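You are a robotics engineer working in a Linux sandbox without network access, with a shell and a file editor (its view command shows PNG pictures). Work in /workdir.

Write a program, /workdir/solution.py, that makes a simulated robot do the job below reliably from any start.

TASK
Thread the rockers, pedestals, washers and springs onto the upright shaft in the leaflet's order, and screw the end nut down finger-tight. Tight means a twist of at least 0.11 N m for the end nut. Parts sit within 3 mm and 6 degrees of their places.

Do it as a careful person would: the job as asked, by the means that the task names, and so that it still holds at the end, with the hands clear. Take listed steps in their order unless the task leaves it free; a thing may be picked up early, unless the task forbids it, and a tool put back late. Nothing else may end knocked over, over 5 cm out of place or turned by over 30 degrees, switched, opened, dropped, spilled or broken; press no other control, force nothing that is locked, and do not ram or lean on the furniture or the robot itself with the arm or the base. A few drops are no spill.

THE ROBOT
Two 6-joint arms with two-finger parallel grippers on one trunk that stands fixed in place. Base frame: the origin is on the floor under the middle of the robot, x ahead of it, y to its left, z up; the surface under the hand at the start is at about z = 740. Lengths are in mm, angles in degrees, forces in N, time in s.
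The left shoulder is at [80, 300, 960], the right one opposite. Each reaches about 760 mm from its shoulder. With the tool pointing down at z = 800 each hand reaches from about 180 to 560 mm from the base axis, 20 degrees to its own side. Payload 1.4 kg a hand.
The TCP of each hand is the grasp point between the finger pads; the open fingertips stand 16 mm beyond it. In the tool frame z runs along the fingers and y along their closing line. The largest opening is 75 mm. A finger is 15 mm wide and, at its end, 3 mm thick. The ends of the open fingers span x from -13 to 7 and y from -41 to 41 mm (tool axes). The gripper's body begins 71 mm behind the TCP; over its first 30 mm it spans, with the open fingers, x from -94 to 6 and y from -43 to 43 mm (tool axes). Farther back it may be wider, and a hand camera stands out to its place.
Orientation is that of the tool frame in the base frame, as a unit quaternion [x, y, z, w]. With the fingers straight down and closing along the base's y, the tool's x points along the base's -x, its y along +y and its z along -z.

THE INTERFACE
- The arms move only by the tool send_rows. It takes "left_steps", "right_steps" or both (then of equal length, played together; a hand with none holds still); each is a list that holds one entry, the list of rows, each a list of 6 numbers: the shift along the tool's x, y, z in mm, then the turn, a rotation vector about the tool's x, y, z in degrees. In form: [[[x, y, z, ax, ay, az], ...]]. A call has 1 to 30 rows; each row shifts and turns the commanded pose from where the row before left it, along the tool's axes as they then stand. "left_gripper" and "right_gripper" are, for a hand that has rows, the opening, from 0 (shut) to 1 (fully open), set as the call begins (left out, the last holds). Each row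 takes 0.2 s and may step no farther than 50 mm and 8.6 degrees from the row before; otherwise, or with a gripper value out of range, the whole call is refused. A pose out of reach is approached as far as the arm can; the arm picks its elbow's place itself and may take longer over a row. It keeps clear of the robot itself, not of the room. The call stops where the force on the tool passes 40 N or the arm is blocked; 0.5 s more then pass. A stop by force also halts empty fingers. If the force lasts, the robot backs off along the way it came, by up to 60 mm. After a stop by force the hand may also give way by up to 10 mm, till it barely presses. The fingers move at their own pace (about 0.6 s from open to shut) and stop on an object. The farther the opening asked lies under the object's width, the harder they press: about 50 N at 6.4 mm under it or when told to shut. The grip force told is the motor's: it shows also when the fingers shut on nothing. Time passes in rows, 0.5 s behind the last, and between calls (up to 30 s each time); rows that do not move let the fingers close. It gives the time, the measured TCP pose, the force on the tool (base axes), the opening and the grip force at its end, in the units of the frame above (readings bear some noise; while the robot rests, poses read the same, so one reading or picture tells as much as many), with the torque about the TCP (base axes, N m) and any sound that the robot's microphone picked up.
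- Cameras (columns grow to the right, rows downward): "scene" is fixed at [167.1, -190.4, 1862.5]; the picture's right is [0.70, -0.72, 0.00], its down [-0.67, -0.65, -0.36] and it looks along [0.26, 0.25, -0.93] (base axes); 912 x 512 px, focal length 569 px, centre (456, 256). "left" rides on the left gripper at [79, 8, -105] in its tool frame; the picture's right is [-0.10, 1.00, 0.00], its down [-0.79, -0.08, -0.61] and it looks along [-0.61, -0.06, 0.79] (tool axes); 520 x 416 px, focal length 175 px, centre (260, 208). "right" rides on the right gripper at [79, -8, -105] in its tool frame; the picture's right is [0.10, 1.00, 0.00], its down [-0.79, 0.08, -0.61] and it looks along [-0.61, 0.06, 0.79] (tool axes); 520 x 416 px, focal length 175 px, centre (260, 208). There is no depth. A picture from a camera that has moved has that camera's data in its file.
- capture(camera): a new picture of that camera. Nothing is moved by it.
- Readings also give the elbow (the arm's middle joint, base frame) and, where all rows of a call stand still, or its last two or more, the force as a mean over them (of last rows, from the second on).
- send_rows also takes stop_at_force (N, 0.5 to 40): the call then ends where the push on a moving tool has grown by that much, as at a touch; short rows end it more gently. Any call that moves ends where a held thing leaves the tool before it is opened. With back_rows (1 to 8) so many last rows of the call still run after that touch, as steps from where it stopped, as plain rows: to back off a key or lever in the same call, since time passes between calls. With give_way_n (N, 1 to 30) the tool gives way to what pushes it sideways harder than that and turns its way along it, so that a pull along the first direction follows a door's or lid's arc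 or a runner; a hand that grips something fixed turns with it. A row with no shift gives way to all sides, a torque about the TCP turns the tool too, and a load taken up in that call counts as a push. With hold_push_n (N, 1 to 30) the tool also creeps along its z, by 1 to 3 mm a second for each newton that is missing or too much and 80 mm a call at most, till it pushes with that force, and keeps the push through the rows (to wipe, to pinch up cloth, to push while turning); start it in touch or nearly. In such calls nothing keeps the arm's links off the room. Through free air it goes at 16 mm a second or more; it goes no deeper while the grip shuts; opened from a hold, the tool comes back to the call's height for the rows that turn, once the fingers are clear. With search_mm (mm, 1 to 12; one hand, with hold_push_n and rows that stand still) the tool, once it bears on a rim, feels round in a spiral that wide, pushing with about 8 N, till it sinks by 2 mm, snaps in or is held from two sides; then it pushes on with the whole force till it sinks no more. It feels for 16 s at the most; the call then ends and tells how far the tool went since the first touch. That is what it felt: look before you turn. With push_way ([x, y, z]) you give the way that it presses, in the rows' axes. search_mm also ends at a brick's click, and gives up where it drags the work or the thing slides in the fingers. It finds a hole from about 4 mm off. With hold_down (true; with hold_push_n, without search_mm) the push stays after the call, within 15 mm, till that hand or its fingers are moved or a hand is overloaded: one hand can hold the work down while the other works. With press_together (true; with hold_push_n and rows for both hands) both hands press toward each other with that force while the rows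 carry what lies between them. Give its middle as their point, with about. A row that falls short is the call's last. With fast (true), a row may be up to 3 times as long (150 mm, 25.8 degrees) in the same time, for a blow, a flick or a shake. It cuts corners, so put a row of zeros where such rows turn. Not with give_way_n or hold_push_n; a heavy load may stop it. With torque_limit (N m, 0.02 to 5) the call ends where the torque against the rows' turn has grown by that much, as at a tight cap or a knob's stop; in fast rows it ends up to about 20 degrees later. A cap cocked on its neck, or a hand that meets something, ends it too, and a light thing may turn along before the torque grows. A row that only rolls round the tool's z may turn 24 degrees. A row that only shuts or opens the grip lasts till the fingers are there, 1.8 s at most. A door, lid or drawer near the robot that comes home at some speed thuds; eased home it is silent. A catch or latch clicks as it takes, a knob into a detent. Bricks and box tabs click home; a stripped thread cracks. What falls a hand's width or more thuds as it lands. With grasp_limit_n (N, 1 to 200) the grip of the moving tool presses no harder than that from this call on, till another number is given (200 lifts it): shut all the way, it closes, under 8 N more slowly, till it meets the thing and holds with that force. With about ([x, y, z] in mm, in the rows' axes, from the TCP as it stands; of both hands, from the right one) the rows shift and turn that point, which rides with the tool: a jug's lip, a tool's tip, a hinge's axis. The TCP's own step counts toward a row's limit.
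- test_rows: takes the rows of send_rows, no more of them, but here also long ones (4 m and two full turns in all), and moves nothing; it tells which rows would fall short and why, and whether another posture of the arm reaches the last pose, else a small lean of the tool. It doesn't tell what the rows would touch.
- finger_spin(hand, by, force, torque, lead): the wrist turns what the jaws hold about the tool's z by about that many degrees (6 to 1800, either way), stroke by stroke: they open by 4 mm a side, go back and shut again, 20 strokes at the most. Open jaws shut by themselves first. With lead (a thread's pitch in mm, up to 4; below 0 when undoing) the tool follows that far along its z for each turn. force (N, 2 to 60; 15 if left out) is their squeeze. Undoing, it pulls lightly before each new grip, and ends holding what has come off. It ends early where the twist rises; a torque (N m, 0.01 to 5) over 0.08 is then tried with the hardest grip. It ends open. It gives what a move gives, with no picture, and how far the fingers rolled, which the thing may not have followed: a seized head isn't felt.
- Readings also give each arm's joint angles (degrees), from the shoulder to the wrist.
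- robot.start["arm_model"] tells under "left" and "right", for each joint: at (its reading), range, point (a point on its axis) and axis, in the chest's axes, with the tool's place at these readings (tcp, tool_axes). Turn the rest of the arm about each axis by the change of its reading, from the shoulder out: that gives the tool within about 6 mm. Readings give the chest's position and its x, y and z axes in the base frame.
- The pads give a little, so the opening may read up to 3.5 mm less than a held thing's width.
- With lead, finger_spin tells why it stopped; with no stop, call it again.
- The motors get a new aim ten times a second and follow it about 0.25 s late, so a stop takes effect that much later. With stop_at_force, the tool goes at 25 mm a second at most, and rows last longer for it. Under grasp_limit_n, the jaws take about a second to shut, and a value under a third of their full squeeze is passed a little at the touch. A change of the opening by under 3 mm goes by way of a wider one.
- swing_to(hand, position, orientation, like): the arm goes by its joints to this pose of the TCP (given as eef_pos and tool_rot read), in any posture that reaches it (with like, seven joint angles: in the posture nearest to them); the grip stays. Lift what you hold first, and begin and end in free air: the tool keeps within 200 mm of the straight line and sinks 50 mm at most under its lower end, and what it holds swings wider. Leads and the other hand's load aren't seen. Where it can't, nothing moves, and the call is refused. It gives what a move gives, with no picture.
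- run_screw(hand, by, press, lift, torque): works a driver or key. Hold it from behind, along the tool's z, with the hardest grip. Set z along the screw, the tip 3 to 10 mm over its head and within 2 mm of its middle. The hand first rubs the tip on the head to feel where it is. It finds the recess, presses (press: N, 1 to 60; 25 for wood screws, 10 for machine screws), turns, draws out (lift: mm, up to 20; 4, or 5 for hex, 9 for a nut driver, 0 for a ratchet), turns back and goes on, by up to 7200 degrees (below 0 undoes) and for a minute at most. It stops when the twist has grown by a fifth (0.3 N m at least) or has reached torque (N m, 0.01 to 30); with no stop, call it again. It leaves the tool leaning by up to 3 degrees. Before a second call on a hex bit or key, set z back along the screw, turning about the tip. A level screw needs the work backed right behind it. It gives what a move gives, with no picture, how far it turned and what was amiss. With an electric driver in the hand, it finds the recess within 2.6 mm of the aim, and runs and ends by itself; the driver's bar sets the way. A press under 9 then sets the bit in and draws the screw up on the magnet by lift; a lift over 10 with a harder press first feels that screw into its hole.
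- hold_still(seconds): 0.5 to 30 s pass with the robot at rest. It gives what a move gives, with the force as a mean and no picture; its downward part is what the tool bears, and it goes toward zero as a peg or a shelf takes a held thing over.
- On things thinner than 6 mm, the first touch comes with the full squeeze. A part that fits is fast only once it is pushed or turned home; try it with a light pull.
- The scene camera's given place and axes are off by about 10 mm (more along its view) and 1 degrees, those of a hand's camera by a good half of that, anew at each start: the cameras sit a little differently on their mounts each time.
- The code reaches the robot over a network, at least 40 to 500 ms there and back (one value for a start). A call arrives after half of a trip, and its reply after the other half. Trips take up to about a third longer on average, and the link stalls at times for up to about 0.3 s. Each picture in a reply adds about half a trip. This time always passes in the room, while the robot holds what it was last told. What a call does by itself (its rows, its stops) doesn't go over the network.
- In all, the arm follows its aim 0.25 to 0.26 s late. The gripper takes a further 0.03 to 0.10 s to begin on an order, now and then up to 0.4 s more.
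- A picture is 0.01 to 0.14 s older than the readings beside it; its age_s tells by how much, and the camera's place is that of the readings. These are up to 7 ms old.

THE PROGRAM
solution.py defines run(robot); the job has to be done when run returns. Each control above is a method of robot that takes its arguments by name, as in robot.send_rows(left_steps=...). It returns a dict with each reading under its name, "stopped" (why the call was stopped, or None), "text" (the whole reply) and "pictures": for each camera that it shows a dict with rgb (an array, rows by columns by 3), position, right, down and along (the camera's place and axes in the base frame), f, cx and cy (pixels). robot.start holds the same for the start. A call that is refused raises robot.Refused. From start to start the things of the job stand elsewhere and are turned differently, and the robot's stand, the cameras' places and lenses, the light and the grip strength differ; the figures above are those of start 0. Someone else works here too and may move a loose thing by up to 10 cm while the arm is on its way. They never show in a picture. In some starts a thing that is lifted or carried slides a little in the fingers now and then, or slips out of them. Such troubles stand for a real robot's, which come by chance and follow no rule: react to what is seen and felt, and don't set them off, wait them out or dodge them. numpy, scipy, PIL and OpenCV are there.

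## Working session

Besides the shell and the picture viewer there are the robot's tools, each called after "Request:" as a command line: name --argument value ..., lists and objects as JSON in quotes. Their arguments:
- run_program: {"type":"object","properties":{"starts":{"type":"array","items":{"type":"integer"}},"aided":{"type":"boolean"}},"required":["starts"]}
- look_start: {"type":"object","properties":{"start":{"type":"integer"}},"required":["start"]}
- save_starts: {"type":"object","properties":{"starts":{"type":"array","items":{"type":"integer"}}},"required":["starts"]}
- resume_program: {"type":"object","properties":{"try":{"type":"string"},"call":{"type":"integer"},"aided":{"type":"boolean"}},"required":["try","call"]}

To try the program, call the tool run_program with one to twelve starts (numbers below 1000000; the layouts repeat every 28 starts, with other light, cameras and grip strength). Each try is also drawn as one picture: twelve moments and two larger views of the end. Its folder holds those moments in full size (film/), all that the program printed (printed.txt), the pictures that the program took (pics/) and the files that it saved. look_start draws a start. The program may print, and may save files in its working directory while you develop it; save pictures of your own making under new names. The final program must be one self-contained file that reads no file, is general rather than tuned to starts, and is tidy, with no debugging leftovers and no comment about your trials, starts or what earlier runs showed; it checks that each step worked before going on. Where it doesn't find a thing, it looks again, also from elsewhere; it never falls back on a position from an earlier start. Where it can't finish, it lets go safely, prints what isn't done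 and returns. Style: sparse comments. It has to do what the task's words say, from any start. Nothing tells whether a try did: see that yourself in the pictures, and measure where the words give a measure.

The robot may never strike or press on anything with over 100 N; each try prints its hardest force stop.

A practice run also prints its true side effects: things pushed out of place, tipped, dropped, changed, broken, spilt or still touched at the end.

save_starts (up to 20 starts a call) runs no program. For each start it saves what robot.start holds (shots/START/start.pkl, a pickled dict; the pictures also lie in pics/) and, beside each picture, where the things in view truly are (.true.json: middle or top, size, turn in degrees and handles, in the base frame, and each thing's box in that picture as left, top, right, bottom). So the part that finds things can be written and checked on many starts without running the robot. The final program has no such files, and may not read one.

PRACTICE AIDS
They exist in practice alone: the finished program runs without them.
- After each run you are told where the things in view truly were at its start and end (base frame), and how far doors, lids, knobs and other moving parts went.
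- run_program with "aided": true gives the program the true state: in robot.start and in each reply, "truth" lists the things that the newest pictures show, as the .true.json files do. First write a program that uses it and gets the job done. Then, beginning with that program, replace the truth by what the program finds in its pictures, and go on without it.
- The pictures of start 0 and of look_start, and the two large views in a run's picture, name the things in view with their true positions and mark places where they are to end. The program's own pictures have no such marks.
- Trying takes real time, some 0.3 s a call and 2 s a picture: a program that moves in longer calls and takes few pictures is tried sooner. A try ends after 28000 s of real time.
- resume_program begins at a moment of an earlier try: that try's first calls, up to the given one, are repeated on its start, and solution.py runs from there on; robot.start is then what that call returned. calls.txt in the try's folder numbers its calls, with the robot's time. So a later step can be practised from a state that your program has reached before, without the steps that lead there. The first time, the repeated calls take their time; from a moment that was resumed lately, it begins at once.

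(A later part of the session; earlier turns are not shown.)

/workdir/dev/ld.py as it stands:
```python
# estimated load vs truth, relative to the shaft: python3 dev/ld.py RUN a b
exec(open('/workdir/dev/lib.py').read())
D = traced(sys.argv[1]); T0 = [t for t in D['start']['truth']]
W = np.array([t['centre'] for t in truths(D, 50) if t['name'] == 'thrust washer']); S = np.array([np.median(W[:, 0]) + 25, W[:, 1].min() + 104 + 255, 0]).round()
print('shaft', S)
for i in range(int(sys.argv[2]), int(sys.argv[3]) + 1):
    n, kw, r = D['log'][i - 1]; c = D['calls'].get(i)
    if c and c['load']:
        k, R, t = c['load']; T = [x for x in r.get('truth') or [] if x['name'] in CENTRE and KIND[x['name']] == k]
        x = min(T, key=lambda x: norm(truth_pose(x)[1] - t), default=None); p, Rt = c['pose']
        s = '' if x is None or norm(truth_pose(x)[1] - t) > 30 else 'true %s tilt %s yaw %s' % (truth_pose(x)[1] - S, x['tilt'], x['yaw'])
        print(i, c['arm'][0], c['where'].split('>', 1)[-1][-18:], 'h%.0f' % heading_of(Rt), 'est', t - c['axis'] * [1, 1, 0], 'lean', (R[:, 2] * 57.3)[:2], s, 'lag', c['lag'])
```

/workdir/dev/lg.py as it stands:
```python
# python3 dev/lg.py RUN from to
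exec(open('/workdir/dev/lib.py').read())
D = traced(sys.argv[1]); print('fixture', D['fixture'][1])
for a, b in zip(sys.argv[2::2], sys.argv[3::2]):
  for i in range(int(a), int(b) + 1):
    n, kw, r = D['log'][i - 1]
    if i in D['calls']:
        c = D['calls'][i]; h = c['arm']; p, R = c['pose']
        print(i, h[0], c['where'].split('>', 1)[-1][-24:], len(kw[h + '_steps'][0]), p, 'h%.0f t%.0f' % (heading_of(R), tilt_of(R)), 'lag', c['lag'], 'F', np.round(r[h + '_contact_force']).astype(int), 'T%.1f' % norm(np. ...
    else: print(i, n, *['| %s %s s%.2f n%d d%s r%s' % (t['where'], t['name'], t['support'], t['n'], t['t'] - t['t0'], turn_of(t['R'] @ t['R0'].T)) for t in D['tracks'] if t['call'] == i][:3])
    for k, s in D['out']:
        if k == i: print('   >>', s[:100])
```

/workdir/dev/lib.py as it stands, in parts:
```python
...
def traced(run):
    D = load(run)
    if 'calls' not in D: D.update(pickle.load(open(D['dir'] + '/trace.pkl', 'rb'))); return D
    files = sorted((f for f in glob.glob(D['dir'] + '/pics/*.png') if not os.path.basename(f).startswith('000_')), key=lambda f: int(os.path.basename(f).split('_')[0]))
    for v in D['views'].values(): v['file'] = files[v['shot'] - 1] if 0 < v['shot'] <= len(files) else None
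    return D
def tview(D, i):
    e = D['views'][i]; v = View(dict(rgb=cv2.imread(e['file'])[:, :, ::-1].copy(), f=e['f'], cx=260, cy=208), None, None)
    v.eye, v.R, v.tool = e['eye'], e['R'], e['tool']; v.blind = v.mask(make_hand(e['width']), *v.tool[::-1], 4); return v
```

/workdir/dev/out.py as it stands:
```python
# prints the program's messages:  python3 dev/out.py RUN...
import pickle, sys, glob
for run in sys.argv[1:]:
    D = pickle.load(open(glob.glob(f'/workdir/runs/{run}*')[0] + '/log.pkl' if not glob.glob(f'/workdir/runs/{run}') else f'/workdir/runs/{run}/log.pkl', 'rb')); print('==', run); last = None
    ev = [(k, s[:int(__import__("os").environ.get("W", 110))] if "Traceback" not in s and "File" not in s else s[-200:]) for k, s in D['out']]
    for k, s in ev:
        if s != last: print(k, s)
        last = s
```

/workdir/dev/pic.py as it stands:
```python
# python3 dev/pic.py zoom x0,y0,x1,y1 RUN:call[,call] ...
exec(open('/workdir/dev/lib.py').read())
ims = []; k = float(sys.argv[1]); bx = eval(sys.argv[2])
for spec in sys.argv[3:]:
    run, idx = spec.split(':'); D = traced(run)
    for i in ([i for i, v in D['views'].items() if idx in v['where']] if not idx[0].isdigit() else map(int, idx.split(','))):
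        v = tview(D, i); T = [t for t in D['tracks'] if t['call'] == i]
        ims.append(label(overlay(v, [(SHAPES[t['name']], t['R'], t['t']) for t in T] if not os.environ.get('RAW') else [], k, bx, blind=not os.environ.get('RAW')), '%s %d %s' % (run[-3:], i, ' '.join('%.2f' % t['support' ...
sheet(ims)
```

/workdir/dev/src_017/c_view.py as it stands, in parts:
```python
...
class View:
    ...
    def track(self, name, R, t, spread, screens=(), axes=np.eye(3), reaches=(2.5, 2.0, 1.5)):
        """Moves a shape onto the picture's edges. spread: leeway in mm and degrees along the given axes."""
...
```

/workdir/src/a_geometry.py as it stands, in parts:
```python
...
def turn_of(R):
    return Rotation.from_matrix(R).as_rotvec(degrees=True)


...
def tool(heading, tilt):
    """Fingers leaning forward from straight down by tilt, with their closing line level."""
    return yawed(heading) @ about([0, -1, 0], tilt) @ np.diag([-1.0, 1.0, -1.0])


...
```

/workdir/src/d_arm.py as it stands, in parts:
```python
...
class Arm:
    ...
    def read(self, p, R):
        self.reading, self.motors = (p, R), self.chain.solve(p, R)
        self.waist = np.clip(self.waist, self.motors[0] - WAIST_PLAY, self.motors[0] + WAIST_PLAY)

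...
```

```bash
cd /workdir && ls runs | tail -5 && W=130 python3 dev/out.py 018_start11 018_start19 | awk '!/stroke 9/ || NR%4==0'
```

```text
017_start11
018_start1
018_start11
018_start15
018_start19
== 018_start11
49 direct inlet rocker [355.7  90.  740. ] right 180 52.0 -4
59   seen [-0.  -0.4]
63   low 1013.4
65   feel 3.9 1.5 z1011.8
67   feel -0.2 3.7 z1013.9
69   press 1012.5 [ 1.2 -2.3] [2.4 1.  0. ]
71   low 1014.4
73   feel 2.5 2.8 z1013.3
75   feel 2.4 1.8 z1013.9
77   press 999.3 [ 1.1 -2. ] [2.1 0.9 0. ]
81   pivot 60.5 60.0
83   seat 3.5
87 inlet rocker s0.79 [-0.   0.2  0.8] 1.5
87 direct washer [ 445.5 -302.1  756. ] right 75 52.0 -8
95   seen [ 0. -0.]
97   low 1015.8
99   feel 5.4 3.5 z1014.7
101   feel 2.5 5.9 z1018.3
104   press 994.7 [ 1.  -1.7] [1.8 0.8 0. ]
107   pivot 60.5 59.8
109   seat 5.5
113 washer s0.94 [ 0.3 -0.   0.8] 99.9
113 direct spring [ 533.8 -214.6  740. ] right 90 52.0 -1
122   seen [-0.  -0.6]
126   low 1016.1
128   feel 5.5 4.5 z1015.0
130   feel 5.2 4.6 z1017.8
132   press 997.1 [ 0.5 -0.3] [0.3 0.5 0. ]
135   pivot 60.5 59.8
137   seat 1.5
141 spring s0.89 [ 0.5  0.6 -0.4] 84.9
141 direct nut [ 323.8 -399.5  740. ] right 0 44.0 -3
149   seen [ 0.  -0.1]
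154   flange 17.7 z1015.2
158   hop [0, 0] 1024.5 [0.4 1.2 0. ]
160   feel 0.3 1.0 z1020.8
162   feel -0.4 0.8 z1020.3
173   nut s0.93 1022.0 [   0.3    1.  1020.5] [ 0.2 -2.9  0.2]
176   stroke 9.0 [18.8, 18.8, 18.8] 1020.5 [-2.2  2.   1.2]
197   stroke 9.0 [18.6, 18.6, 18.6] 1019.5 [-2.8  3.1  1.3]
200   nut s0.91 1019.2 [  -0.1    0.3 1021.4] [ 1.3 -3.  -1.4]
215   stroke 9.0 [18.5, 18.5, 18.5] 1020.9 [-1.6  3.   1.2]
231   nut s0.72 1020.2 [   0.1    0.2 1020.3] [ 0.4 -1.6  0.5]
234   stroke 9.0 [18.4, 18.4, 18.4] 1020.3 [-2.   2.6  1.1]
254   stroke 9.0 [18.7, 18.7, 18.7] 1019.3 [-1.7  2.7  2.2]
257   nut s0.70 1019.1 [   0.    -0.1 1021.1] [ 1.4 -3.3 -1.4]
272   stroke 9.0 [18.7, 18.8, 18.7] 1020.6 [-1.6  2.7  2.3]
285   nut s0.87 1019.8 [  -0.2    1.  1016.9] [ 1.7 -3.2 -1.7]
290   stroke 9.0 [18.7, 18.7, 18.7] 1016.9 [-0.6  3.   0. ]
311   stroke 9.0 [19.0, 19.0, 19.0] 1015.9 [-2.3  2.1  0.9]
314   nut s0.72 1015.7 [   0.2   -0.6 1016.8] [ 1.3 -3.2 -1.5]
327   stroke 9.0 [18.8, 18.8, 18.8] 1016.3 [-1.8  2.6  0. ]
340   nut s0.85 1015.5 [  -0.2    1.1 1011.7] [ 0.9 -2.3  1.4]
343   stroke 9.0 [23.3, 23.3] 1012.0 [-0.1  1.4  1.7]
352   stroke 25.0 [20.3, 20.0, 18.5, 18.4, 18.4, 18.4] 1012.0 [-1.8  2.6  0.5]
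360   stroke 25.0 [18.6, 18.6, 18.6, 18.6, 18.6, 18.6] 1012.0 [-3.2  1.5  0.4]
368   stroke 25.0 [18.4, 18.4, 18.4, 18.4, 18.4, 18.4] 1012.0 [-2.3  1.8  0.8]
376   stroke 25.0 [18.5, 18.6, 18.6, 18.6, 18.6, 18.6] 1012.0 [-1.8  2.3  0.5]
379   nut s0.72 1012.0 [   0.1   -0.7 1011.3] [ 1.4 -3.  -0. ]
== 018_start19
47 direct inlet rocker [339.8 101.4 740. ] left -10 52.0 -4
60   seen [0.  0.8]
64   low 1004.8
66   feel 1.9 0.8 z1004.7
68   feel 4.8 3.6 z1012.1
72   press 994.9 [0.5 1.3] [ 1.4 -0.2  0. ]
75   pivot 60.5 59.5
77   seat 2.8
81 inlet rocker s0.78 [0.5 0.4 0.6] 2.4
81 direct washer [ 495.6 -355.5  756. ] right 75 52.0 -8
91   seen [-0.  -0.3]
94   low 1014.3
96   feel 5.2 3.8 z1015.0
98   feel 4.8 5.2 z1018.3
103   press 995.0 [ 0.7 -0.5] [ 0.9 -0.1  0. ]
106   pivot 60.5 60.1
108   seat 5.5
112 washer s0.93 [ 0.1 -0.3  0.6] 45.0
112 direct spring [ 438.3 -428.7  740. ] right -60 52.0 -1
121   seen [ 0.  -0.1]
124   low 1013.8
126   feel 6.6 3.9 z1014.1
128   feel 4.5 4.9 z1018.1
130   press 993.1 [ 1.4 -0.3] [0.8 1.2 0. ]
133   pivot 60.5 59.7
135   seat 1.3
139 spring s0.94 [ 0.6  0.5 -0.3] -140.0
139 direct nut [419.6 -46.  740. ] left -60 52.0 -1
149   seen [-0.   0.4]
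156   flange 16.9 z1017.8
162   hop [0, 0] 1024.2 [ 0.9 -1.9  0. ]
164   feel 0.1 1.6 z1020.3
166   feel 0.9 -0.2 z1020.2
177   nut s0.69 1022.0 [   0.1   -1.  1020.1] [-0.   1.8  0.6]
198   stroke 9.0 [18.5, 18.5, 18.5] 1019.4 [ 1.7  2.4 -0.6]
206   nut s0.80 1018.9 [   1.    -0.5 1020.5] [ 0.4  1.7 -1.5]
214   stroke 9.0 [18.9, 18.9, 18.9] 1020.2 [ 0.6  1.5 -1.3]
234   nut s0.69 1019.2 [   0.8   -0.4 1017.9] [-0.1  1.9 -0.1]
256   stroke 9.0 [18.6, 18.6, 18.6] 1017.1 [1.  2.5 1. ]
265   nut s0.58 1016.6 [   0.5   -0.6 1016.6] [1.  2.6 0.3]
273   stroke 9.0 [18.6, 18.5, 18.9] 1016.4 [0.1 0.8 0.6]
294   nut s0.73 1015.4 [   0.8   -0.4 1015.6] [0.3 2.1 0.5]
319   stroke 9.0 [18.7, 18.7, 18.7] 1014.8 [0.5 1.1 1.1]
328   nut s0.64 1014.3 [   0.8   -0.4 1014.4] [ 0.   2.  -0.1]
336   stroke 9.0 [18.7, 18.7, 18.7] 1014.1 [0.8 1.9 0.8]
360   nut s0.59 1013.1 [  -0.1    0.2 1012.5] [0.7 1.3 0.1]
385   stroke 9.0 [24.1, 24.1] 1012.0 [1.7 0.3 3.2]
395   stroke 25.0 [20.2, 18.3, 18.3, 18.3, 18.3, 18.3] 1012.0 [1.3 2.9 0. ]
403   stroke 25.0 [18.5, 18.5, 18.5, 18.5, 18.5, 18.4] 1012.0 [0.8 1.6 0.7]
411   stroke 25.0 [18.2, 18.2, 18.2, 18.2, 18.2, 18.2] 1012.0 [ 0.5  0.3 -0.9]
417   stroke 25.0 [22.8, 23.1] 1012.0 [ 0.6 -1.8  3.2]
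420   nut s0.73 1012.0 [  -0.4    0.9 1010.7] [0.5 1.9 0.4]
```

```bash
cd /workdir && W=150 python3 dev/out.py 018_start15 | grep -v "stroke 9.0 \[18" | head -120; W=130 python3 dev/out.py 018_start1 | grep -v "stroke 9.0 \[18"
```

```text
== 018_start15
47 direct inlet rocker [521.2 331.4 740. ] left 0 52.0 -2
60   seen [0.  0.1]
64   low 1008.0
66   feel 1.6 1.6 z1007.8
68   feel 5.3 4.2 z1013.8
73   press 988.2 [0.  0.7] [0.7 0.1 0. ]
76   pivot 60.5 59.9
78   seat 2.3
82 inlet rocker s0.70 [0.  0.1 0.5] -6.5
91 inlet rocker s0.68 [0.3 0.4 0.3] 0.7
91 direct washer [ 445.2 -304.4  756. ] right 75 52.0 -8
100   seen [ 0.  -0.3]
103   low 1013.6
105   feel 4.1 5.3 z1014.9
107   feel 3.6 5.4 z1017.5
110   press 1007.3 [-0.6 -1.2] [ 1.1 -0.8 -0. ]
112   low 1018.2
114   feel 4.7 4.3 z1014.3
116   feel 4.6 3.8 z1016.9
118   press 1010.6 [-0.4 -0.8] [ 0.7 -0.5  0. ]
120   low 1018.6
122   feel 4.7 4.7 z1014.7
124   feel 4.3 4.1 z1017.7
126   press 1011.1 [-0.4 -0.6] [ 0.6 -0.5  0. ]
128   low 1017.1
130   feel 4.6 4.3 z1014.4
132   feel 4.4 4.2 z1017.6
135   press 1011.0 [-0.3 -0.5] [ 0.5 -0.4  0. ]
136 trouble: the washer doesn't go onto the shaft
139   seen [ 0.  -0.8]
142   low 1014.1
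144   feel 4.2 5.2 z1015.4
146   feel 4.3 4.5 z1016.6
149   press 1000.6 [-0.5 -0.9] [ 0.8 -0.7 -0. ]
152   pivot 60.5 60.1
154   seat 6.5
158 washer s0.82 [0.1 0.3 1.8] 95.0
158 direct spring [584.6  80.1 740. ] left -30 48.0 -2
167   seen [-0.   0.6]
171   low 1013.5
173   feel 7.8 3.0 z1014.9
175   feel 4.7 6.1 z1014.8
179   press 996.0 [ 2.4 -0.2] [ 0.2 -2.4  0. ]
182   pivot 60.5 59.7
185   seat 3.2
189 spring s0.85 [ 0.6 -0.5  1.6] 40.1
189 direct nut [ 284.  -264.4  740. ] left -60 48.0 -4
200 trouble: the nut is not where it was
200 restage nut [ 269.4 -330.2  740. ] right -60 0.0 -1
213 direct nut [ 320.2 -319.6  740. ] right 60 52.0 -1
221   seen [-0. -1.]
227   flange 16.7 z1021.8
233   hop [0, 0] 1027.4 [1.4 2.  0. ]
235   feel 7.9 -2.4 z1027.8
237   feel 4.7 3.0 z1027.1
242   hop [-2, 0] 1027.9 [1.4 7.2 0. ]
244   feel 4.5 1.4 z1028.0
246   feel -0.6 4.5 z1027.0
250   hop [2, 0] 1027.7 [4.2 8.3 0. ]
252   feel 7.6 -6.8 z1027.1
254   feel 4.2 3.9 z1019.4
259   hop [0, 1.8] 1016.0 [ 5.4 15.4  0. ]
261   feel 6.5 -1.1 z1014.4
263   feel 6.4 3.1 z1021.5
266   hop [0, -1.8] 1015.7 [ 6.1 19.1  0. ]
268   feel 5.6 2.4 z1014.1
270   feel 5.6 3.9 z1021.3
275   hop [-4, 0] 1016.2 [ 6.4 20.7  0. ]
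277   feel 3.7 3.5 z1015.6
279   feel 2.3 7.2 z1020.0
283   hop [4, 0] 1016.4 [ 6.4 20.8  0. ]
285   feel 6.7 3.8 z1014.2
287   feel 7.2 2.0 z1021.3
287 trouble: the nut doesn't go onto the tip
290   seen [ 0.  -4.6]
297   flange 16.5 z1018.8
301   hop [0, 0] 1027.4 [5.  1.6 0. ]
303   feel 8.4 -3.0 z1028.0
305   feel 3.1 3.2 z1026.3
310   hop [-2, 0] 1027.0 [6.  7.2 0. ]
312   feel 4.5 0.4 z1028.0
314   feel -2.6 6.3 z1027.2
319   hop [2, 0] 1014.5 [10.7  8.4  0. ]
321   feel 6.6 -4.6 z1015.4
323   feel 5.9 1.9 z1017.0
325   hop [0, 1.8] 1013.7 [ 9.7 14.3  0. ]
327   feel 6.0 -1.0 z1013.6
329   feel 7.2 0.7 z1017.5
333   hop [0, -1.8] 1012.5 [ 7.2 18.3  0. ]
335   feel 6.4 -0.8 z1012.5
337   feel 6.5 3.0 z1017.1
342   hop [-4, 0] 1013.3 [ 7.8 21.8  0. ]
344   feel 3.3 2.6 z1011.5
346   feel 2.6 5.8 z1018.2
349   hop [4, 0] 1012.0 [ 7.8 22.1  0. ]
351   feel 6.0 2.9 z1012.4
353   feel 6.9 3.0 z1018.2
353 trouble: the nut doesn't go onto the tip
356   seen [-0.  -5.4]
363   flange 15.7 z1019.7
367   hop [0, 0] 1027.7 [5.9 2.2 0. ]
369   feel 6.8 -1.6 z1027.9
371   feel 1.3 2.6 z1027.8
375   hop [-2, 0] 1027.9 [7.3 6.3 0. ]
377   feel 4.1 0.8 z1028.3
379   feel -1.4 5.0 z1027.2
384   hop [2, 0] 1015.4 [10.7  7.3  0. ]
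386   feel 7.1 -4.6 z1015.4
388   feel 3.7 3.4 z1018.1
392   hop [0, 1.8] 1014.1 [11.6 13.1  0. ]
394   feel 6.2 -0.4 z1014.6
396   feel 7.5 2.8 z1018.1
400   hop [0, -1.8] 1013.7 [12.2 16.4  0. ]
402   feel 5.2 3.4 z1014.8
404   feel 5.6 4.4 z1020.4
408   hop [-4, 0] 1014.3 [12.2 16.4  0. ]
410   feel 3.6 3.8 z1015.0
412   feel 3.7 5.2 z1019.1
417   hop [4, 0] 1013.1 [12.1 16.3  0. ]
== 018_start1
83 direct inlet rocker [313.3  44.8 740. ] right 180 52.0 -4
94   seen [ 0.  -0.1]
98   low 1013.0
100   feel 2.3 7.1 z1013.0
102   feel 4.5 3.7 z1012.5
105   press 989.1 [-2.4  0.3] [-0.5 -2.4  0. ]
109   pivot 60.5 60.0
111   seat 0.8
115 inlet rocker s0.80 [ 0.8 -0.1  0.4] -1.8
115 direct washer [ 444.5 -198.2  756. ] right -60 52.0 -8
124   seen [ 0.  -0.3]
128   low 1014.7
130   feel 4.5 4.5 z1015.8
132   feel 5.1 3.8 z1017.2
136   press 994.6 [-0.   0.3] [-0.3  0.   0. ]
139   pivot 60.5 60.1
141   seat 5.8
145 washer s0.92 [0.5 0.3 0.8] -124.7
145 direct spring [ 589.4 -156.9  740. ] right 60 52.0 -1
153   seen [-0.   0.1]
155   low 1015.1
157   feel 6.6 3.9 z1017.6
159   feel 4.9 4.9 z1016.5
162   press 995.4 [1.3 0.1] [0.1 1.3 0. ]
166   pivot 60.5 60.1
170   seat 4.3
174 spring s0.92 [-0.5  0.7 -0.1] 115.2
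174 direct nut [ 492.8 -435.8  740. ] right 0 52.0 -1
182   seen [ 0. -0.]
189   flange 17.6 z1022.0
193   hop [0, 0] 1026.0 [0.1 1.2 0. ]
195   feel 0.9 1.9 z1021.5
197   feel 0.3 0.5 z1021.2
209   nut s0.62 1022.0 [  -0.1    0.6 1020. ] [ 0.5 -3.6  0.9]
213   stroke 9.0 [19.0, 19.0, 19.0] 1020.0 [-2.1  0.9  0.6]
237   nut s0.59 1018.7 [  -0.2    0.4 1020.7] [ 1.  -3.7 -1.2]
268   nut s0.66 1019.5 [  -0.3    0.3 1017.4] [ 0.2 -3.1  0.3]
271   stroke 9.0 [24.2, 24.1] 1017.4 [-1.2 -0.1  3.9]
277   stroke 9.0 [21.0, 18.4, 18.4] 1017.2 [-3.2  0.4 -0.4]
295   nut s0.69 1016.2 [  -0.3    0.6 1018.9] [ 0.9 -3.6 -0.9]
325   nut s0.62 1017.6 [  -0.2    0.3 1017.1] [ 1.1 -3.7 -1.3]
338   stroke 9.0 [19.0, 19.0, 19.0] 1016.6 [-1.9  1.6  2.4]
351   nut s0.63 1015.9 [  -0.1   -0.1 1014.6] [ 0.5 -3.   0.1]
362   stroke 9.0 [23.1, 19.8, 18.7] 1014.3 [-2.4  2.2  1.3]
384   nut s0.85 1013.3 [  -0.2   -0.7 1014.5] [ 1.2 -3.5  0.6]
419   nut s0.75 1013.2 [  -0.4   -0.7 1013.4] [ 0.3 -3.   0.3]
444   stroke 25.0 [19.0, 19.1, 20.6] 1012.7 [0.2 2.2 2.1]
447   nut s0.67 1012.7 [  -0.5    0.5 1011.4] [ 1.  -3.7  0.5]
```

```bash
cd /workdir && export OMP_NUM_THREADS=1; python3 dev/ld.py 018_start15 100 155 | cut -c1-175
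```

```text
shaft [470.  55.   0.]
101 r hread>come_over>go h80 est [  -0.2   -1.7 1041.2] lean [0.2 0.1] true [  -2.   -1. 1041.] tilt 1 yaw -85.0 lag [1.3 0.8 0.8]
102 r ome_over>settle>go h80 est [   1.2   -0.7 1043.1] lean [-0.  -0.1] true [   0.    0. 1042.] tilt 1 yaw -85.0 lag [ 0.4  1.2 -1. ]
103 r d>pass_shoulder>go h80 est [   1.8   -0.2 1013.6] lean [0.5 0.1] true [   1.    1. 1012.] tilt 1 yaw -85.0 lag [-0.4  0.8  4.4]
104 r lder>feel>touch>go h79 est [   2.     3.9 1016.4] lean [1.1 0.9] true [   1.    4. 1015.] tilt 2 yaw -86.0 lag [1.9 9.2 1.6]
105 r lder>feel>touch>go h80 est [  -0.6   -5.3 1014.9] lean [-0.6 -0.3] true [  -2.   -4. 1013.] tilt 1 yaw -84.0 lag [-1.7 -5.1  3.2]
106 r lder>feel>touch>go h79 est [  -3.5   -0.8 1014.6] lean [-0.8  0.2] true [  -4.    0. 1014.] tilt 2 yaw -86.0 lag [-7.6  2.8  3.4]
107 r lder>feel>touch>go h80 est [   5.8    0.3 1017.5] lean [1.  0.1] true [   4.    1. 1017.] tilt 1 yaw -84.0 lag [ 6.7 -0.7  0.6]
108 r shoulder>centre>go h80 est [   3.4   -1.5 1014.5] lean [0.5 0.1] true [   2.   -1. 1013.] tilt 1 yaw -85.0 lag [-1.1  1.3  3.5]
109 r r>centre>settle>go h80 est [   1.    -0.  1014.2] lean [0.2 0.1] true [   0.    1. 1012.] tilt 1 yaw -85.0 lag [-0.8  0.4  3.8]
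110 r d>pass_shoulder>go h80 est [   0.1   -0.1 1007.3] lean [-1.1 -0.8] true [   0.    0. 1006.] tilt 1 yaw -85.0 lag [-0.3  1.2 -9. ]
111 r d>pass_shoulder>go h80 est [   0.1   -0.6 1026.8] lean [-0.4 -0.3] true [  -1.    0. 1026.] tilt 1 yaw -85.0 lag [-0.3  1.6 -0.6]
112 r d>pass_shoulder>go h80 est [   0.2   -0.7 1018.2] lean [-0.2 -0.2] true [  -1.    0. 1017.] tilt 1 yaw -85.0 lag [-0.1  1.3  0. ]
113 r lder>feel>touch>go h79 est [   1.6    3.9 1016.6] lean [0.6 0.8] true [   1.    4. 1016.] tilt 2 yaw -86.0 lag [1.  9.2 1.4]
114 r lder>feel>touch>go h80 est [  -1.1   -4.8 1014.3] lean [-1.1 -0.3] true [  -2.   -3. 1013.] tilt 1 yaw -84.0 lag [-2.5 -5.7  3.8]
115 r lder>feel>touch>go h79 est [  -3.6   -0.4 1015.3] lean [-1.3  0.1] true [  -4.    0. 1014.] tilt 2 yaw -86.0 lag [-8.7  3.1  2.8]
116 r lder>feel>touch>go h80 est [   5.3    1.3 1016.9] lean [0.5 0.1] true [   4.    2. 1016.] tilt 1 yaw -85.0 lag [ 6.1 -1.   1.2]
117 r shoulder>centre>go h80 est [   0.3   -0.3 1012.4] lean [0.2 0.1] true [  -1.    0. 1012.] tilt 1 yaw -85.0 lag [-0.5  0.9  5.7]
118 r d>pass_shoulder>go h80 est [   1.     0.3 1010.6] lean [-1.6 -0.9] true [   0.    1. 1010.] tilt 2 yaw -85.0 lag [ -1.    0.4 -12.2]
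119 r d>pass_shoulder>go h80 est [   0.2    0.3 1026.5] lean [-0.6 -0.4] true [  -1.    1. 1026.] tilt 1 yaw -85.0 lag [-0.8  0.9 -0.3]
120 r d>pass_shoulder>go h80 est [  -0.    -0.1 1018.6] lean [-0.3 -0.2] true [  -1.    1. 1017.] tilt 1 yaw -85.0 lag [-0.3  0.9 -0.4]
121 r lder>feel>touch>go h79 est [   1.7    4.1 1017. ] lean [0.5 0.6] true [   1.    4. 1016.] tilt 2 yaw -86.0 lag [0.5 9.2 1.1]
122 r lder>feel>touch>go h80 est [  -0.9   -5.1 1014.7] lean [-1.  -0.4] true [  -2.   -3. 1013.] tilt 1 yaw -84.0 lag [-3.1 -5.2  3.4]
123 r lder>feel>touch>go h79 est [  -3.8   -0.9 1015.2] lean [-1.3  0.1] true [  -4.    0. 1014.] tilt 2 yaw -86.0 lag [-8.9  3.6  2.9]
124 r lder>feel>touch>go h80 est [   5.2    1.4 1017.7] lean [0.4 0. ] true [   4.    2. 1017.] tilt 1 yaw -85.0 lag [ 5.8 -1.1  0.5]
125 r shoulder>centre>go h80 est [   0.6    0.1 1013.6] lean [0.  0.1] true [   0.    1. 1012.] tilt 1 yaw -85.0 lag [-0.9  0.5  4.5]
126 r d>pass_shoulder>go h80 est [   0.3    1.3 1011.1] lean [-1.3 -1.1] true [   0.    1. 1010.] tilt 1 yaw -85.0 lag [ -1.2   0.2 -12.7]
127 r d>pass_shoulder>go h80 est [  -0.4    0.4 1026.3] lean [-0.5 -0.4] true [  -2.    1. 1025.] tilt 1 yaw -85.0 lag [-0.5  1.1 -0.1]
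128 r d>pass_shoulder>go h80 est [  -0.2    0.5 1017.1] lean [-0.2 -0.1] true [  -1.    2. 1016.] tilt 1 yaw -85.0 lag [-0.1  0.1  1. ]
129 r lder>feel>touch>go h79 est [   1.4    4.  1016.6] lean [0.7 0.8] true [   0.    4. 1016.] tilt 2 yaw -86.0 lag [0.7 9.3 1.4]
130 r lder>feel>touch>go h80 est [  -1.5   -4.6 1014.4] lean [-1.  -0.3] true [  -3.   -3. 1013.] tilt 1 yaw -84.0 lag [-2.6 -5.7  3.7]
131 r lder>feel>touch>go h79 est [  -4.    -0.6 1015.3] lean [-1.6 -0. ] true [  -4.    0. 1013.] tilt 2 yaw -86.0 lag [-8.8  3.4  2.9]
132 r lder>feel>touch>go h80 est [   5.2    1.3 1017.6] lean [0.4 0. ] true [   4.    2. 1017.] tilt 1 yaw -85.0 lag [ 5.7 -0.9  0.6]
133 r shoulder>centre>go h80 est [   1.3    0.4 1013.7] lean [0.  0.1] true [   0.    1. 1012.] tilt 1 yaw -85.0 lag [-1.7  0.4  4.4]
134 r r>centre>settle>go h80 est [  -0.1   -0.1 1014.1] lean [0.1 0. ] true [  -1.    0. 1013.] tilt 1 yaw -85.0 lag [-1.3  0.5  4. ]
135 r d>pass_shoulder>go h80 est [   0.2    1.1 1011. ] lean [-1.4 -1.2] true [   0.    1. 1010.] tilt 2 yaw -85.0 lag [ -1.8  -0.1 -12.6]
136 r d>pass_shoulder>go h80 est [  -1.3    0.5 1026.3] lean [-0.5 -0.4] true [  -3.    1. 1025.] tilt 1 yaw -85.0 lag [ 0.2 -0.3 -0.1]
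137 r fit>recover>go h80 est [  -1.7    0.1 1054.7] lean [-0.9 -0.7] true [  -3.    2. 1053.] tilt 1 yaw -85.0 lag [-1.6  1.3 -0.5]
138 r _over>travel>sweep h80 est [  -9.2  -51.8 1047.8] lean [0.2 0.2] true [ -10.  -51. 1047.] tilt 1 yaw -85.0 lag [-1.  -1.4  4.2]
140 r hread>come_over>go h80 est [   1.8   -1.5 1042.3] lean [ 0.  -0.3] true [   0.    0. 1040.] tilt 1 yaw -85.0 lag [-0.2  0.4 -0.2]
141 r ome_over>settle>go h80 est [   0.7   -0.6 1041.2] lean [ 0. -0.] true [  -1.    0. 1040.] tilt 1 yaw -85.0 lag [0.1 0.7 0.9]
142 r d>pass_shoulder>go h80 est [   1.5    0.  1014.1] lean [0.4 0.4] true [   0.    1. 1012.] tilt 2 yaw -85.0 lag [-0.7  0.1  3.9]
143 r lder>feel>touch>go h79 est [   1.1    4.1 1015.9] lean [1.3 1.2] true [   0.    4. 1015.] tilt 3 yaw -86.0 lag [2.  8.7 2. ]
144 r lder>feel>touch>go h80 est [  -0.9   -5.1 1015.4] lean [-0.4 -0.1] true [  -2.   -4. 1013.] tilt 1 yaw -85.0 lag [-2.1 -5.6  2.7]
145 r lder>feel>touch>go h79 est [  -3.7   -0.9 1015.3] lean [-1.   0.3] true [  -4.    0. 1013.] tilt 2 yaw -86.0 lag [-8.2  2.7  2.8]
146 r lder>feel>touch>go h80 est [   5.5    0.7 1016.6] lean [1.3 0.5] true [   4.    2. 1015.] tilt 2 yaw -85.0 lag [ 6.3 -1.4  1.3]
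147 r shoulder>centre>go h80 est [   1.8    0.3 1013.4] lean [0.6 0.5] true [   1.    1. 1012.] tilt 2 yaw -85.0 lag [-1.  -0.7  4.6]
148 r r>centre>settle>go h80 est [  -0.    -0.9 1013.6] lean [0.3 0.3] true [  -1.    0. 1012.] tilt 2 yaw -85.0 lag [-0.1 -0.4  4.4]
149 r d>pass_shoulder>go h80 est [   0.5   -0.6 1000.6] lean [-0.6 -0.2] true [  0.   0. 999.] tilt 1 yaw -85.0 lag [-0.7 -0.5 -2.4]
150 r lide_down>pivot>go h80 est [  0.7  -0.6 979.7] lean [-0.5 -0.2] true [  0.   0. 978.] tilt 1 yaw -85.0 lag [-1.  -0.4 -1.5]
151 r de_down>pivot>grip h80 est [  0.7  -0.6 978.8] lean [-0.5 -0.2] true [  0.   0. 977.] tilt 1 yaw -85.0 lag [-0.9 -0.6 -0.6]
152 r lide_down>pivot>go h80 est [ -0.7   1.1 972.4] lean [-0.2  0.5] true [  0.   0. 970.] tilt 7 yaw -85.0 lag [-1.  -0.5  5.7]
153 r read>slide_down>go h80 est [ -0.8   1.9 811.4] lean [-0.6 -0.1] true [  0.   0. 810.] tilt 8 yaw -85.0 lag [-0.9 -1.2 -1.3]
154 r read>slide_down>go h80 est [ -0.9   2.6 800.5] lean [-0.4 -0.3] true [  0.   0. 799.] tilt 8 yaw -85.0 lag [-0.9 -1.9 -2.5]
```

```bash
cd /workdir && export OMP_NUM_THREADS=1; python3 dev/lg.py 018_start15 213 238 | cut -c1-200; rm -f /tmp/a.png; python3 dev/pic.py 3 170,130,350,300 018_start15:come_over 018_start11:nut_height
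```

```text
fixture [471.1  55.4 740. ]
213 r fit>fetch>put_down>go 5 [ 315.7 -313.2  830.6] h-61 t10 lag [ 1.7 -1.7  5.1] F [ 0  0 -1] T0.1 w 33.1 
   >> direct nut [ 320.2 -319.6  740. ] right 60 52.0 -1
214 r >pick>hover>travel>sweep 19 [ 318.  -323.8  831.3] h60 t52 lag [-0.5 -0.2  2.7] F [ 1  1 -1] T0.0 w 33.1 
215 capture | learn fixture s0.82 n161 d[ 1.4 -2.6 -3.3] r[-0.  -0.  -0.3] | learn spring s0.95 n26 d[ 1.4 -3.  -0.6] r[ 0.1 -0.   0. ] | learn pedestal s0.71 n148 d[ 0.9 -3.6  0. ] r[ 0.1 -0.1 -0.3]
216 r fit>fetch>pick>lower>go 5 [ 314.1 -321.6  771.3] h60 t52 lag [1.5 0.1 1.7] F [ 0 -1  1] T0.1 w 33.1 
217 r fit>fetch>pick>lower>go 3 [ 315.4 -322.   757.7] h60 t52 lag [ 1.2 -0.8  2.7] F [ 1 -4 -2] T0.1 w 33.1 
218 r fetch>pick>close_on>grip 1 [ 315.2 -321.5  757.8] h60 t52 lag [ 1.5 -0.7  2.6] F [0 1 0] T0.0 w 18.1 
219 r fit>fetch>pick>go 4 [ 314.4 -321.   829.9] h60 t52 lag [ 2.3 -1.7  5.4] F [ 0  0 -2] T0.0 w 18.1 
220 r d>come_over>travel>sweep 18 [ 461.4   -5.7 1067.5] h80 t52 lag [-0.3  0.5  2.4] F [-3 -2 -2] T0.1 w 18.1 
221 capture | learn fixture s0.77 n182 d[-0.5 -1.4  0.7] r[ 0.2  0.3 -0.2] | <genexpr> nut s0.78 n64 d[-0.4  0.1 -0.4] r[-0.6  0.1  0. ] | <genexpr> nut s0.85 n54 d[-0.6  1.5 -0.5] r[-1.9  0.5  0. ]
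   >>   seen [-0. -1.]
222 r fit>thread>come_over>go 4 [ 472.7   48.3 1055.3] h80 t53 lag [-0.5  0.2  4.9] F [5 3 3] T0.1 w 18.1 
223 r read>come_over>settle>go 1 [ 471.8   49.2 1055. ] h80 t52 lag [-0.7  0.3  5.2] F [2 2 2] T0.1 w 18.1 
224 r fit>thread>set_nut>go 6 [ 464.7   20.  1027.5] h80 t52 lag [-0.6 -0.2  7.6] F [4 1 2] T0.1 w 18.1 
225 r thread>set_nut>settle>go 2 [ 465.3   18.1 1032.3] h80 t52 lag [-0.3 -0.1  9.4] F [-2  0 -3] T0.1 w 18.1 
226 r thread>set_nut>settle>go 1 [ 466.1   18.7 1036.7] h80 t53 lag [-0.6 -0.9  7.4] F [-1 -1 -1] T0.0 w 18.1 
227 r >thread>set_nut>touch>go 4 [ 472.8   32.2 1039.9] h79 t53 lag [-2.   5.4  4.2] F [-4 -4 -2] T0.1 w 18.1 
   >>   flange 16.7 z1021.8
228 r fit>thread>set_nut>go 5 [ 465.5   20.2 1069.6] h80 t53 lag [ 0.3 -0.4  1.6] F [-4 -2 -4] T0.1 w 18.1 
229 r fit>thread>set_nut>go 5 [ 473.8   49.2 1058.7] h80 t53 lag [-0.9  0.4  2.4] F [3 0 1] T0.1 w 18.1 
230 r thread>set_nut>settle>go 1 [ 472.    50.9 1057. ] h80 t53 lag [-0.9  0.8  4.1] F [-10  -5  -6] T0.1 w 18.1 
231 r thread>set_nut>settle>go 1 [ 472.    50.9 1057.3] h80 t53 lag [-1.2  1.3  3.8] F [-2 -2 -2] T0.1 w 18.1 
232 r thread>set_nut>settle>go 1 [ 471.5   52.2 1058.3] h80 t52 lag [-0.9  0.6  2.8] F [-4 -3 -2] T0.0 w 18.1 
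233 r fit>thread>set_nut>go 5 [ 473.2   54.1 1045.4] h80 t53 lag [-2.6 -1.3 -4.2] F [2 0 2] T0.1 w 18.1 
   >>   hop [0, 0] 1027.4 [1.4 2.  0. ]
234 r ad>set_nut>feel>touch>go 1 [ 474.1   58.9 1045.5] h80 t53 lag [-2.3  0.8 -4.3] F [-2 -2  0] T0.1 w 18.1 
235 r ad>set_nut>feel>touch>go 2 [ 471.4   53.6 1045.8] h80 t54 lag [-3.8 -5.8 -4.5] F [8 6 6] T0.2 w 18.1 
   >>   feel 7.9 -2.4 z1027.8
236 r ad>set_nut>feel>touch>go 2 [ 467.8   59.1 1045.7] h80 t54 lag [-3.3 -0.1 -4.5] F [5 2 2] T0.1 w 18.1 
237 r ad>set_nut>feel>touch>go 2 [ 476.3   61.7 1045.2] h80 t54 lag [ 0.4 -3.1 -3.9] F [-5 -1 -3] T0.1 w 18.1 
   >>   feel 4.7 3.0 z1027.1
238 r fit>thread>set_nut>go 4 [ 471.    57.  1053.3] h80 t52 lag [-1.  -0.4  7.8] F [3 1 2] T0.1 w 18.1 
```

View /tmp/a.png

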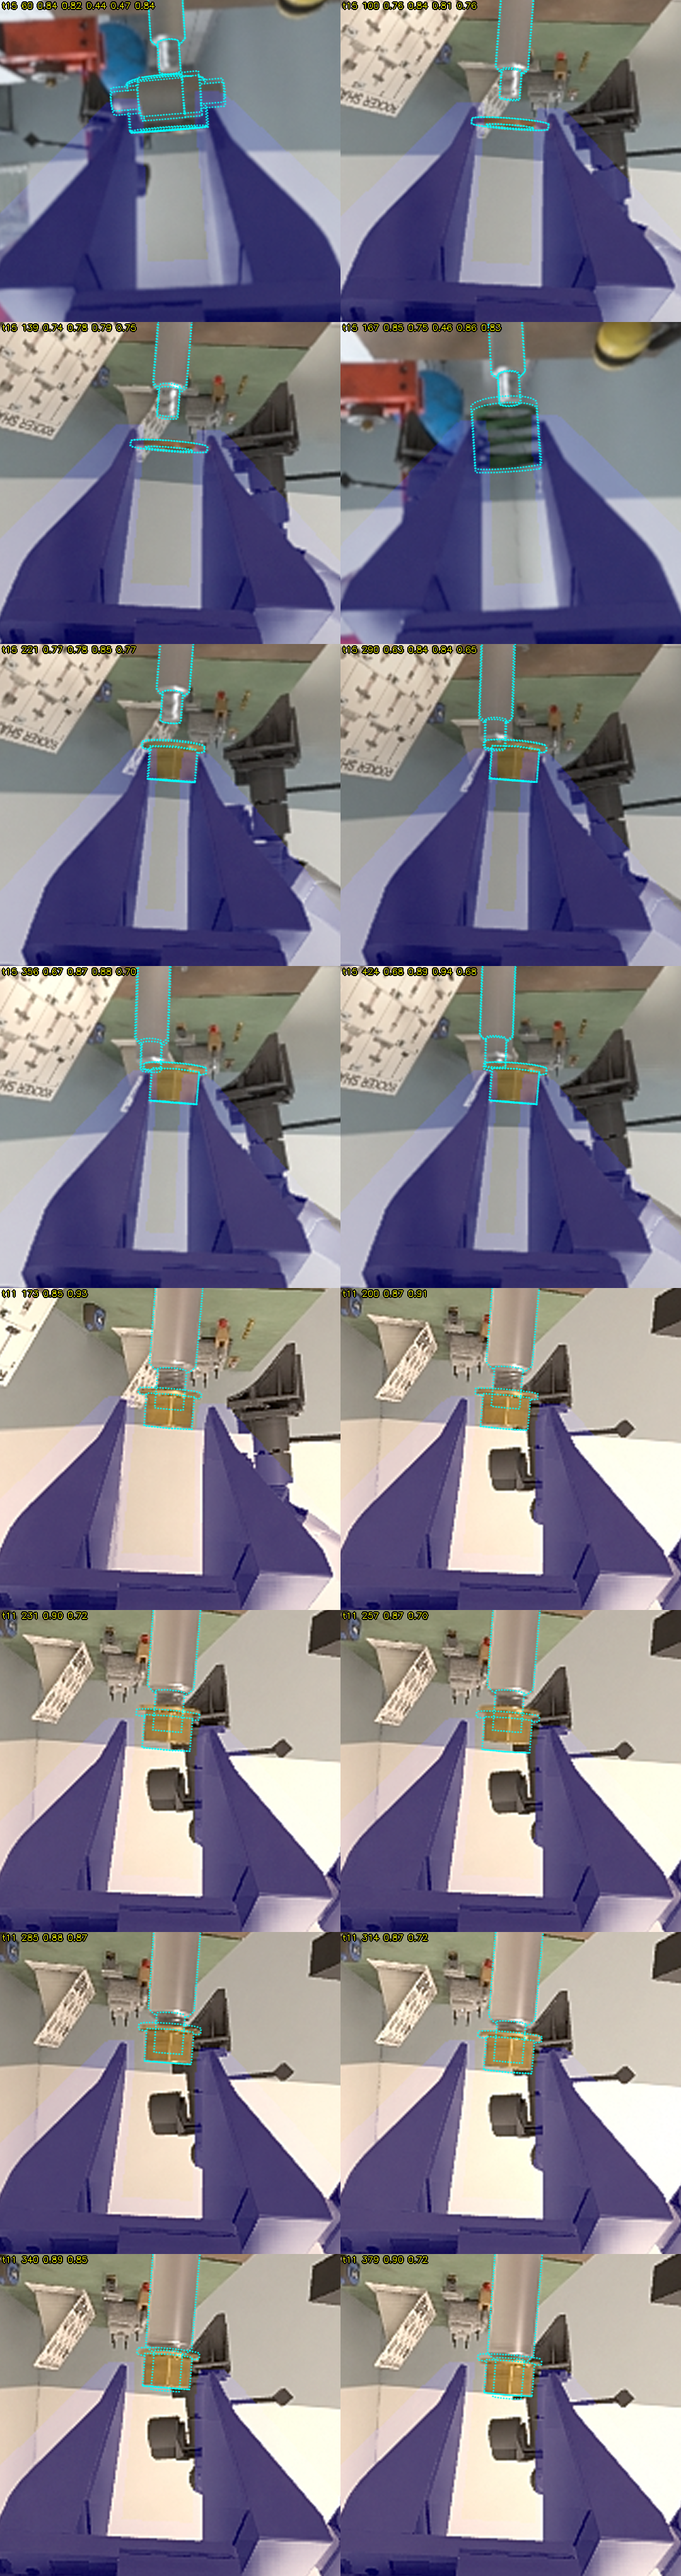

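```bash
cd /workdir && export OMP_NUM_THREADS=1; cat > /tmp/n.py <<'E'
exec(open('/workdir/dev/lib.py').read())
for run in ('018_start11','018_start19','018_start1'):
    D=traced(run); print(run)
    strokes=[k for k,s in D['out'] if 'stroke' in s]
    for T in D['tracks']:
        if T['name']=='nut' and 'nut_height' in D['views'][T['call']]['where']:
            v=tview(D,T['call']); n=sum(k<T['call'] for k in strokes); z0=1022-.22*n; res=[]
            for dz in (-4,-2.7,-1.3,0,1.3,2.7):
                s=v.track('nut',T['R'],np.r_[T['t'][:2],z0+dz],[.7,.7,.6,.5,.5,3]); res.append((s.support,s.t[2]-z0))
            print(n,'%.1f was %.1f best %.1f'%(z0,T['t'][2]-z0,max(res)[1]),' '.join('%.1f:%.2f'%(b,a) for a,b in res), 'TCP-z0 %.1f'%(v.tool[0][2]-z0))
D=traced('018_start15')
for T in D['tracks']:
    if T['name']=='fixture' and T['call'] in (221,290,356): print(T['call'],T['where'],T['t']-T['t0'],turn_of(T['R']@T['R0'].T),'%.2f'%T['support'],T['n'])
E
python3 /tmp/n.py; python3 dev/sv.py n 018_start1 2>&1 | tail -25 | cut -c1-200
```

```text
018_start11
0 1022.0 was -1.3 best -1.3 -1.9:0.57 -1.4:0.91 -1.3:0.92 -1.2:0.90 1.1:0.41 1.6:0.40 TCP-z0 17.4
5 1020.9 was -0.9 best -0.9 -1.9:0.48 -1.1:0.89 -0.9:0.91 -0.9:0.90 -0.0:0.50 1.3:0.43 TCP-z0 17.3
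10 1019.8 was 1.0 best -1.5 -1.7:0.70 -1.6:0.79 -1.5:0.82 0.9:0.71 1.0:0.69 1.1:0.74 TCP-z0 19.7
15 1018.7 was 1.0 best -1.9 -2.1:0.79 -2.1:0.81 -1.9:0.84 1.0:0.70 1.0:0.70 1.2:0.67 TCP-z0 18.9
20 1017.6 was -2.4 best -2.2 -2.5:0.87 -2.4:0.87 -2.3:0.91 -2.2:0.93 1.7:0.59 1.8:0.62 TCP-z0 19.8
25 1016.5 was -1.2 best -1.1 -2.5:0.62 -2.3:0.69 -1.3:0.70 -1.1:0.74 -0.4:0.55 1.4:0.42 TCP-z0 17.5
30 1015.4 was -2.3 best -2.2 -2.5:0.79 -2.3:0.88 -2.2:0.91 1.0:0.65 1.1:0.63 1.2:0.64 TCP-z0 18.7
35 1014.3 was -3.0 best -3.1 -3.1:0.75 -3.0:0.73 -1.8:0.69 -1.6:0.68 0.4:0.48 2.7:0.33 TCP-z0 15.4
018_start19
0 1022.0 was -1.3 best -0.7 -1.9:0.57 -1.4:0.62 -1.2:0.75 -1.1:0.80 -0.7:0.81 2.1:0.36 TCP-z0 20.1
5 1020.9 was -1.9 best -1.6 -2.2:0.64 -2.0:0.81 -1.8:0.86 -1.6:0.90 1.1:0.38 4.0:0.35 TCP-z0 16.9
10 1019.8 was -2.0 best -1.6 -2.2:0.65 -2.0:0.74 -1.9:0.83 -1.6:0.88 1.1:0.36 1.3:0.36 TCP-z0 19.0
15 1018.7 was -1.7 best -1.2 -1.9:0.51 -1.8:0.56 -1.7:0.66 -1.2:0.80 1.3:0.31 1.6:0.30 TCP-z0 17.4
20 1017.6 was -1.6 best -1.2 -1.9:0.57 -1.6:0.71 -1.5:0.77 -1.2:0.86 1.8:0.32 3.0:0.43 TCP-z0 14.1
25 1016.5 was -2.2 best -2.1 -2.6:0.53 -2.2:0.66 -2.1:0.76 -1.6:0.72 0.8:0.35 3.6:0.43 TCP-z0 15.7
30 1015.4 was -2.7 best -2.1 -2.8:0.64 -2.6:0.63 -2.1:0.84 -1.8:0.65 0.6:0.33 3.5:0.39 TCP-z0 14.8
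38 1013.6 was -2.5 best -2.0 -2.8:0.76 -2.6:0.73 -2.5:0.71 -2.0:0.81 0.9:0.37 3.4:0.49 TCP-z0 14.0
018_start1
0 1022.0 was 0.7 best 0.8 -4.2:0.20 -3.9:0.18 -1.6:0.14 0.7:0.39 0.8:0.41 3.3:0.19 TCP-z0 18.8
5 1020.9 was -0.3 best -0.3 -4.1:0.12 -3.1:0.17 -0.3:0.38 -0.2:0.38 -0.1:0.37 2.8:0.14 TCP-z0 18.3
10 1019.8 was 1.4 best 1.5 -5.2:0.21 -3.5:0.19 0.2:0.17 1.3:0.36 1.4:0.35 1.5:0.39 TCP-z0 18.8
15 1018.7 was 0.1 best -0.0 -5.4:0.35 -2.9:0.18 -0.0:0.37 0.1:0.36 0.2:0.35 2.9:0.12 TCP-z0 17.9
20 1017.6 was -0.0 best -4.9 -4.9:0.45 -3.8:0.19 -0.1:0.40 -0.0:0.42 0.1:0.42 2.4:0.10 TCP-z0 17.6
25 1016.5 was -0.6 best -0.6 -4.2:0.38 -4.0:0.35 -0.7:0.41 -0.6:0.46 0.9:0.12 1.9:0.14 TCP-z0 17.1
30 1015.4 was -0.8 best -0.8 -4.0:0.33 -3.1:0.35 -0.8:0.35 -0.8:0.37 1.1:0.13 3.6:0.06 TCP-z0 16.8
35 1014.3 was -2.1 best -2.2 -2.9:0.35 -2.2:0.47 -2.1:0.46 -1.8:0.43 0.6:0.17 2.3:0.09 TCP-z0 15.8
221 learn [-0.5 -1.4  0.7] [ 0.2  0.3 -0.2] 0.77 182
221 sight_tip [-0.5 -1.7  0.8] [ 0.1  0.2 -0. ] 0.77 182
290 learn [ 8.2 -0.3  0.2] [ 0.  -0.6  0.1] 0.63 220
290 sight_tip [ 6.2 -2.5 -0.5] [-0.1 -0.4 -0.1] 0.65 206
356 learn [ 9.2 -0.2  0.7] [-0.1 -0.6  0.9] 0.67 205
356 sight_tip [8.1 1.5 2. ] [-0.  -0.5  0. ] 0.70 207
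018_start1 shift [-0.9 -0.1] ang 0.1 res rms 0.6 max 1.1 scale 0.12% rest 0.6 yaw max 0.9 fixyaw 0.1 views 14 extra [] [] [] t34
    shade [-0.67, -0.65, -0.55, 0.3, 0.31, 0.49] nip [-702, 903, -1304] ev [0.67, 0.67, 0.68] minsee 3 fix 13 off [1.0, 1.7] slack [0.41, 0.79, 1.53, 0.61, 0.29, 0.15]
     left J1 0.1 [-0.3  0.5  1.   0.4 -0.2] base [ 4.7 -0.3  0.2] [-6.2  1.   3.8] [ 0.4 -0.4 -0. ]
     right J1 0.1 [-0.2 -0.1 -1.7  0.1  0.6] base [-8.3 -1.9 -1.2] [ 0.7 -0.2 -0.4] [-0.1 -0.7  0. ]
```

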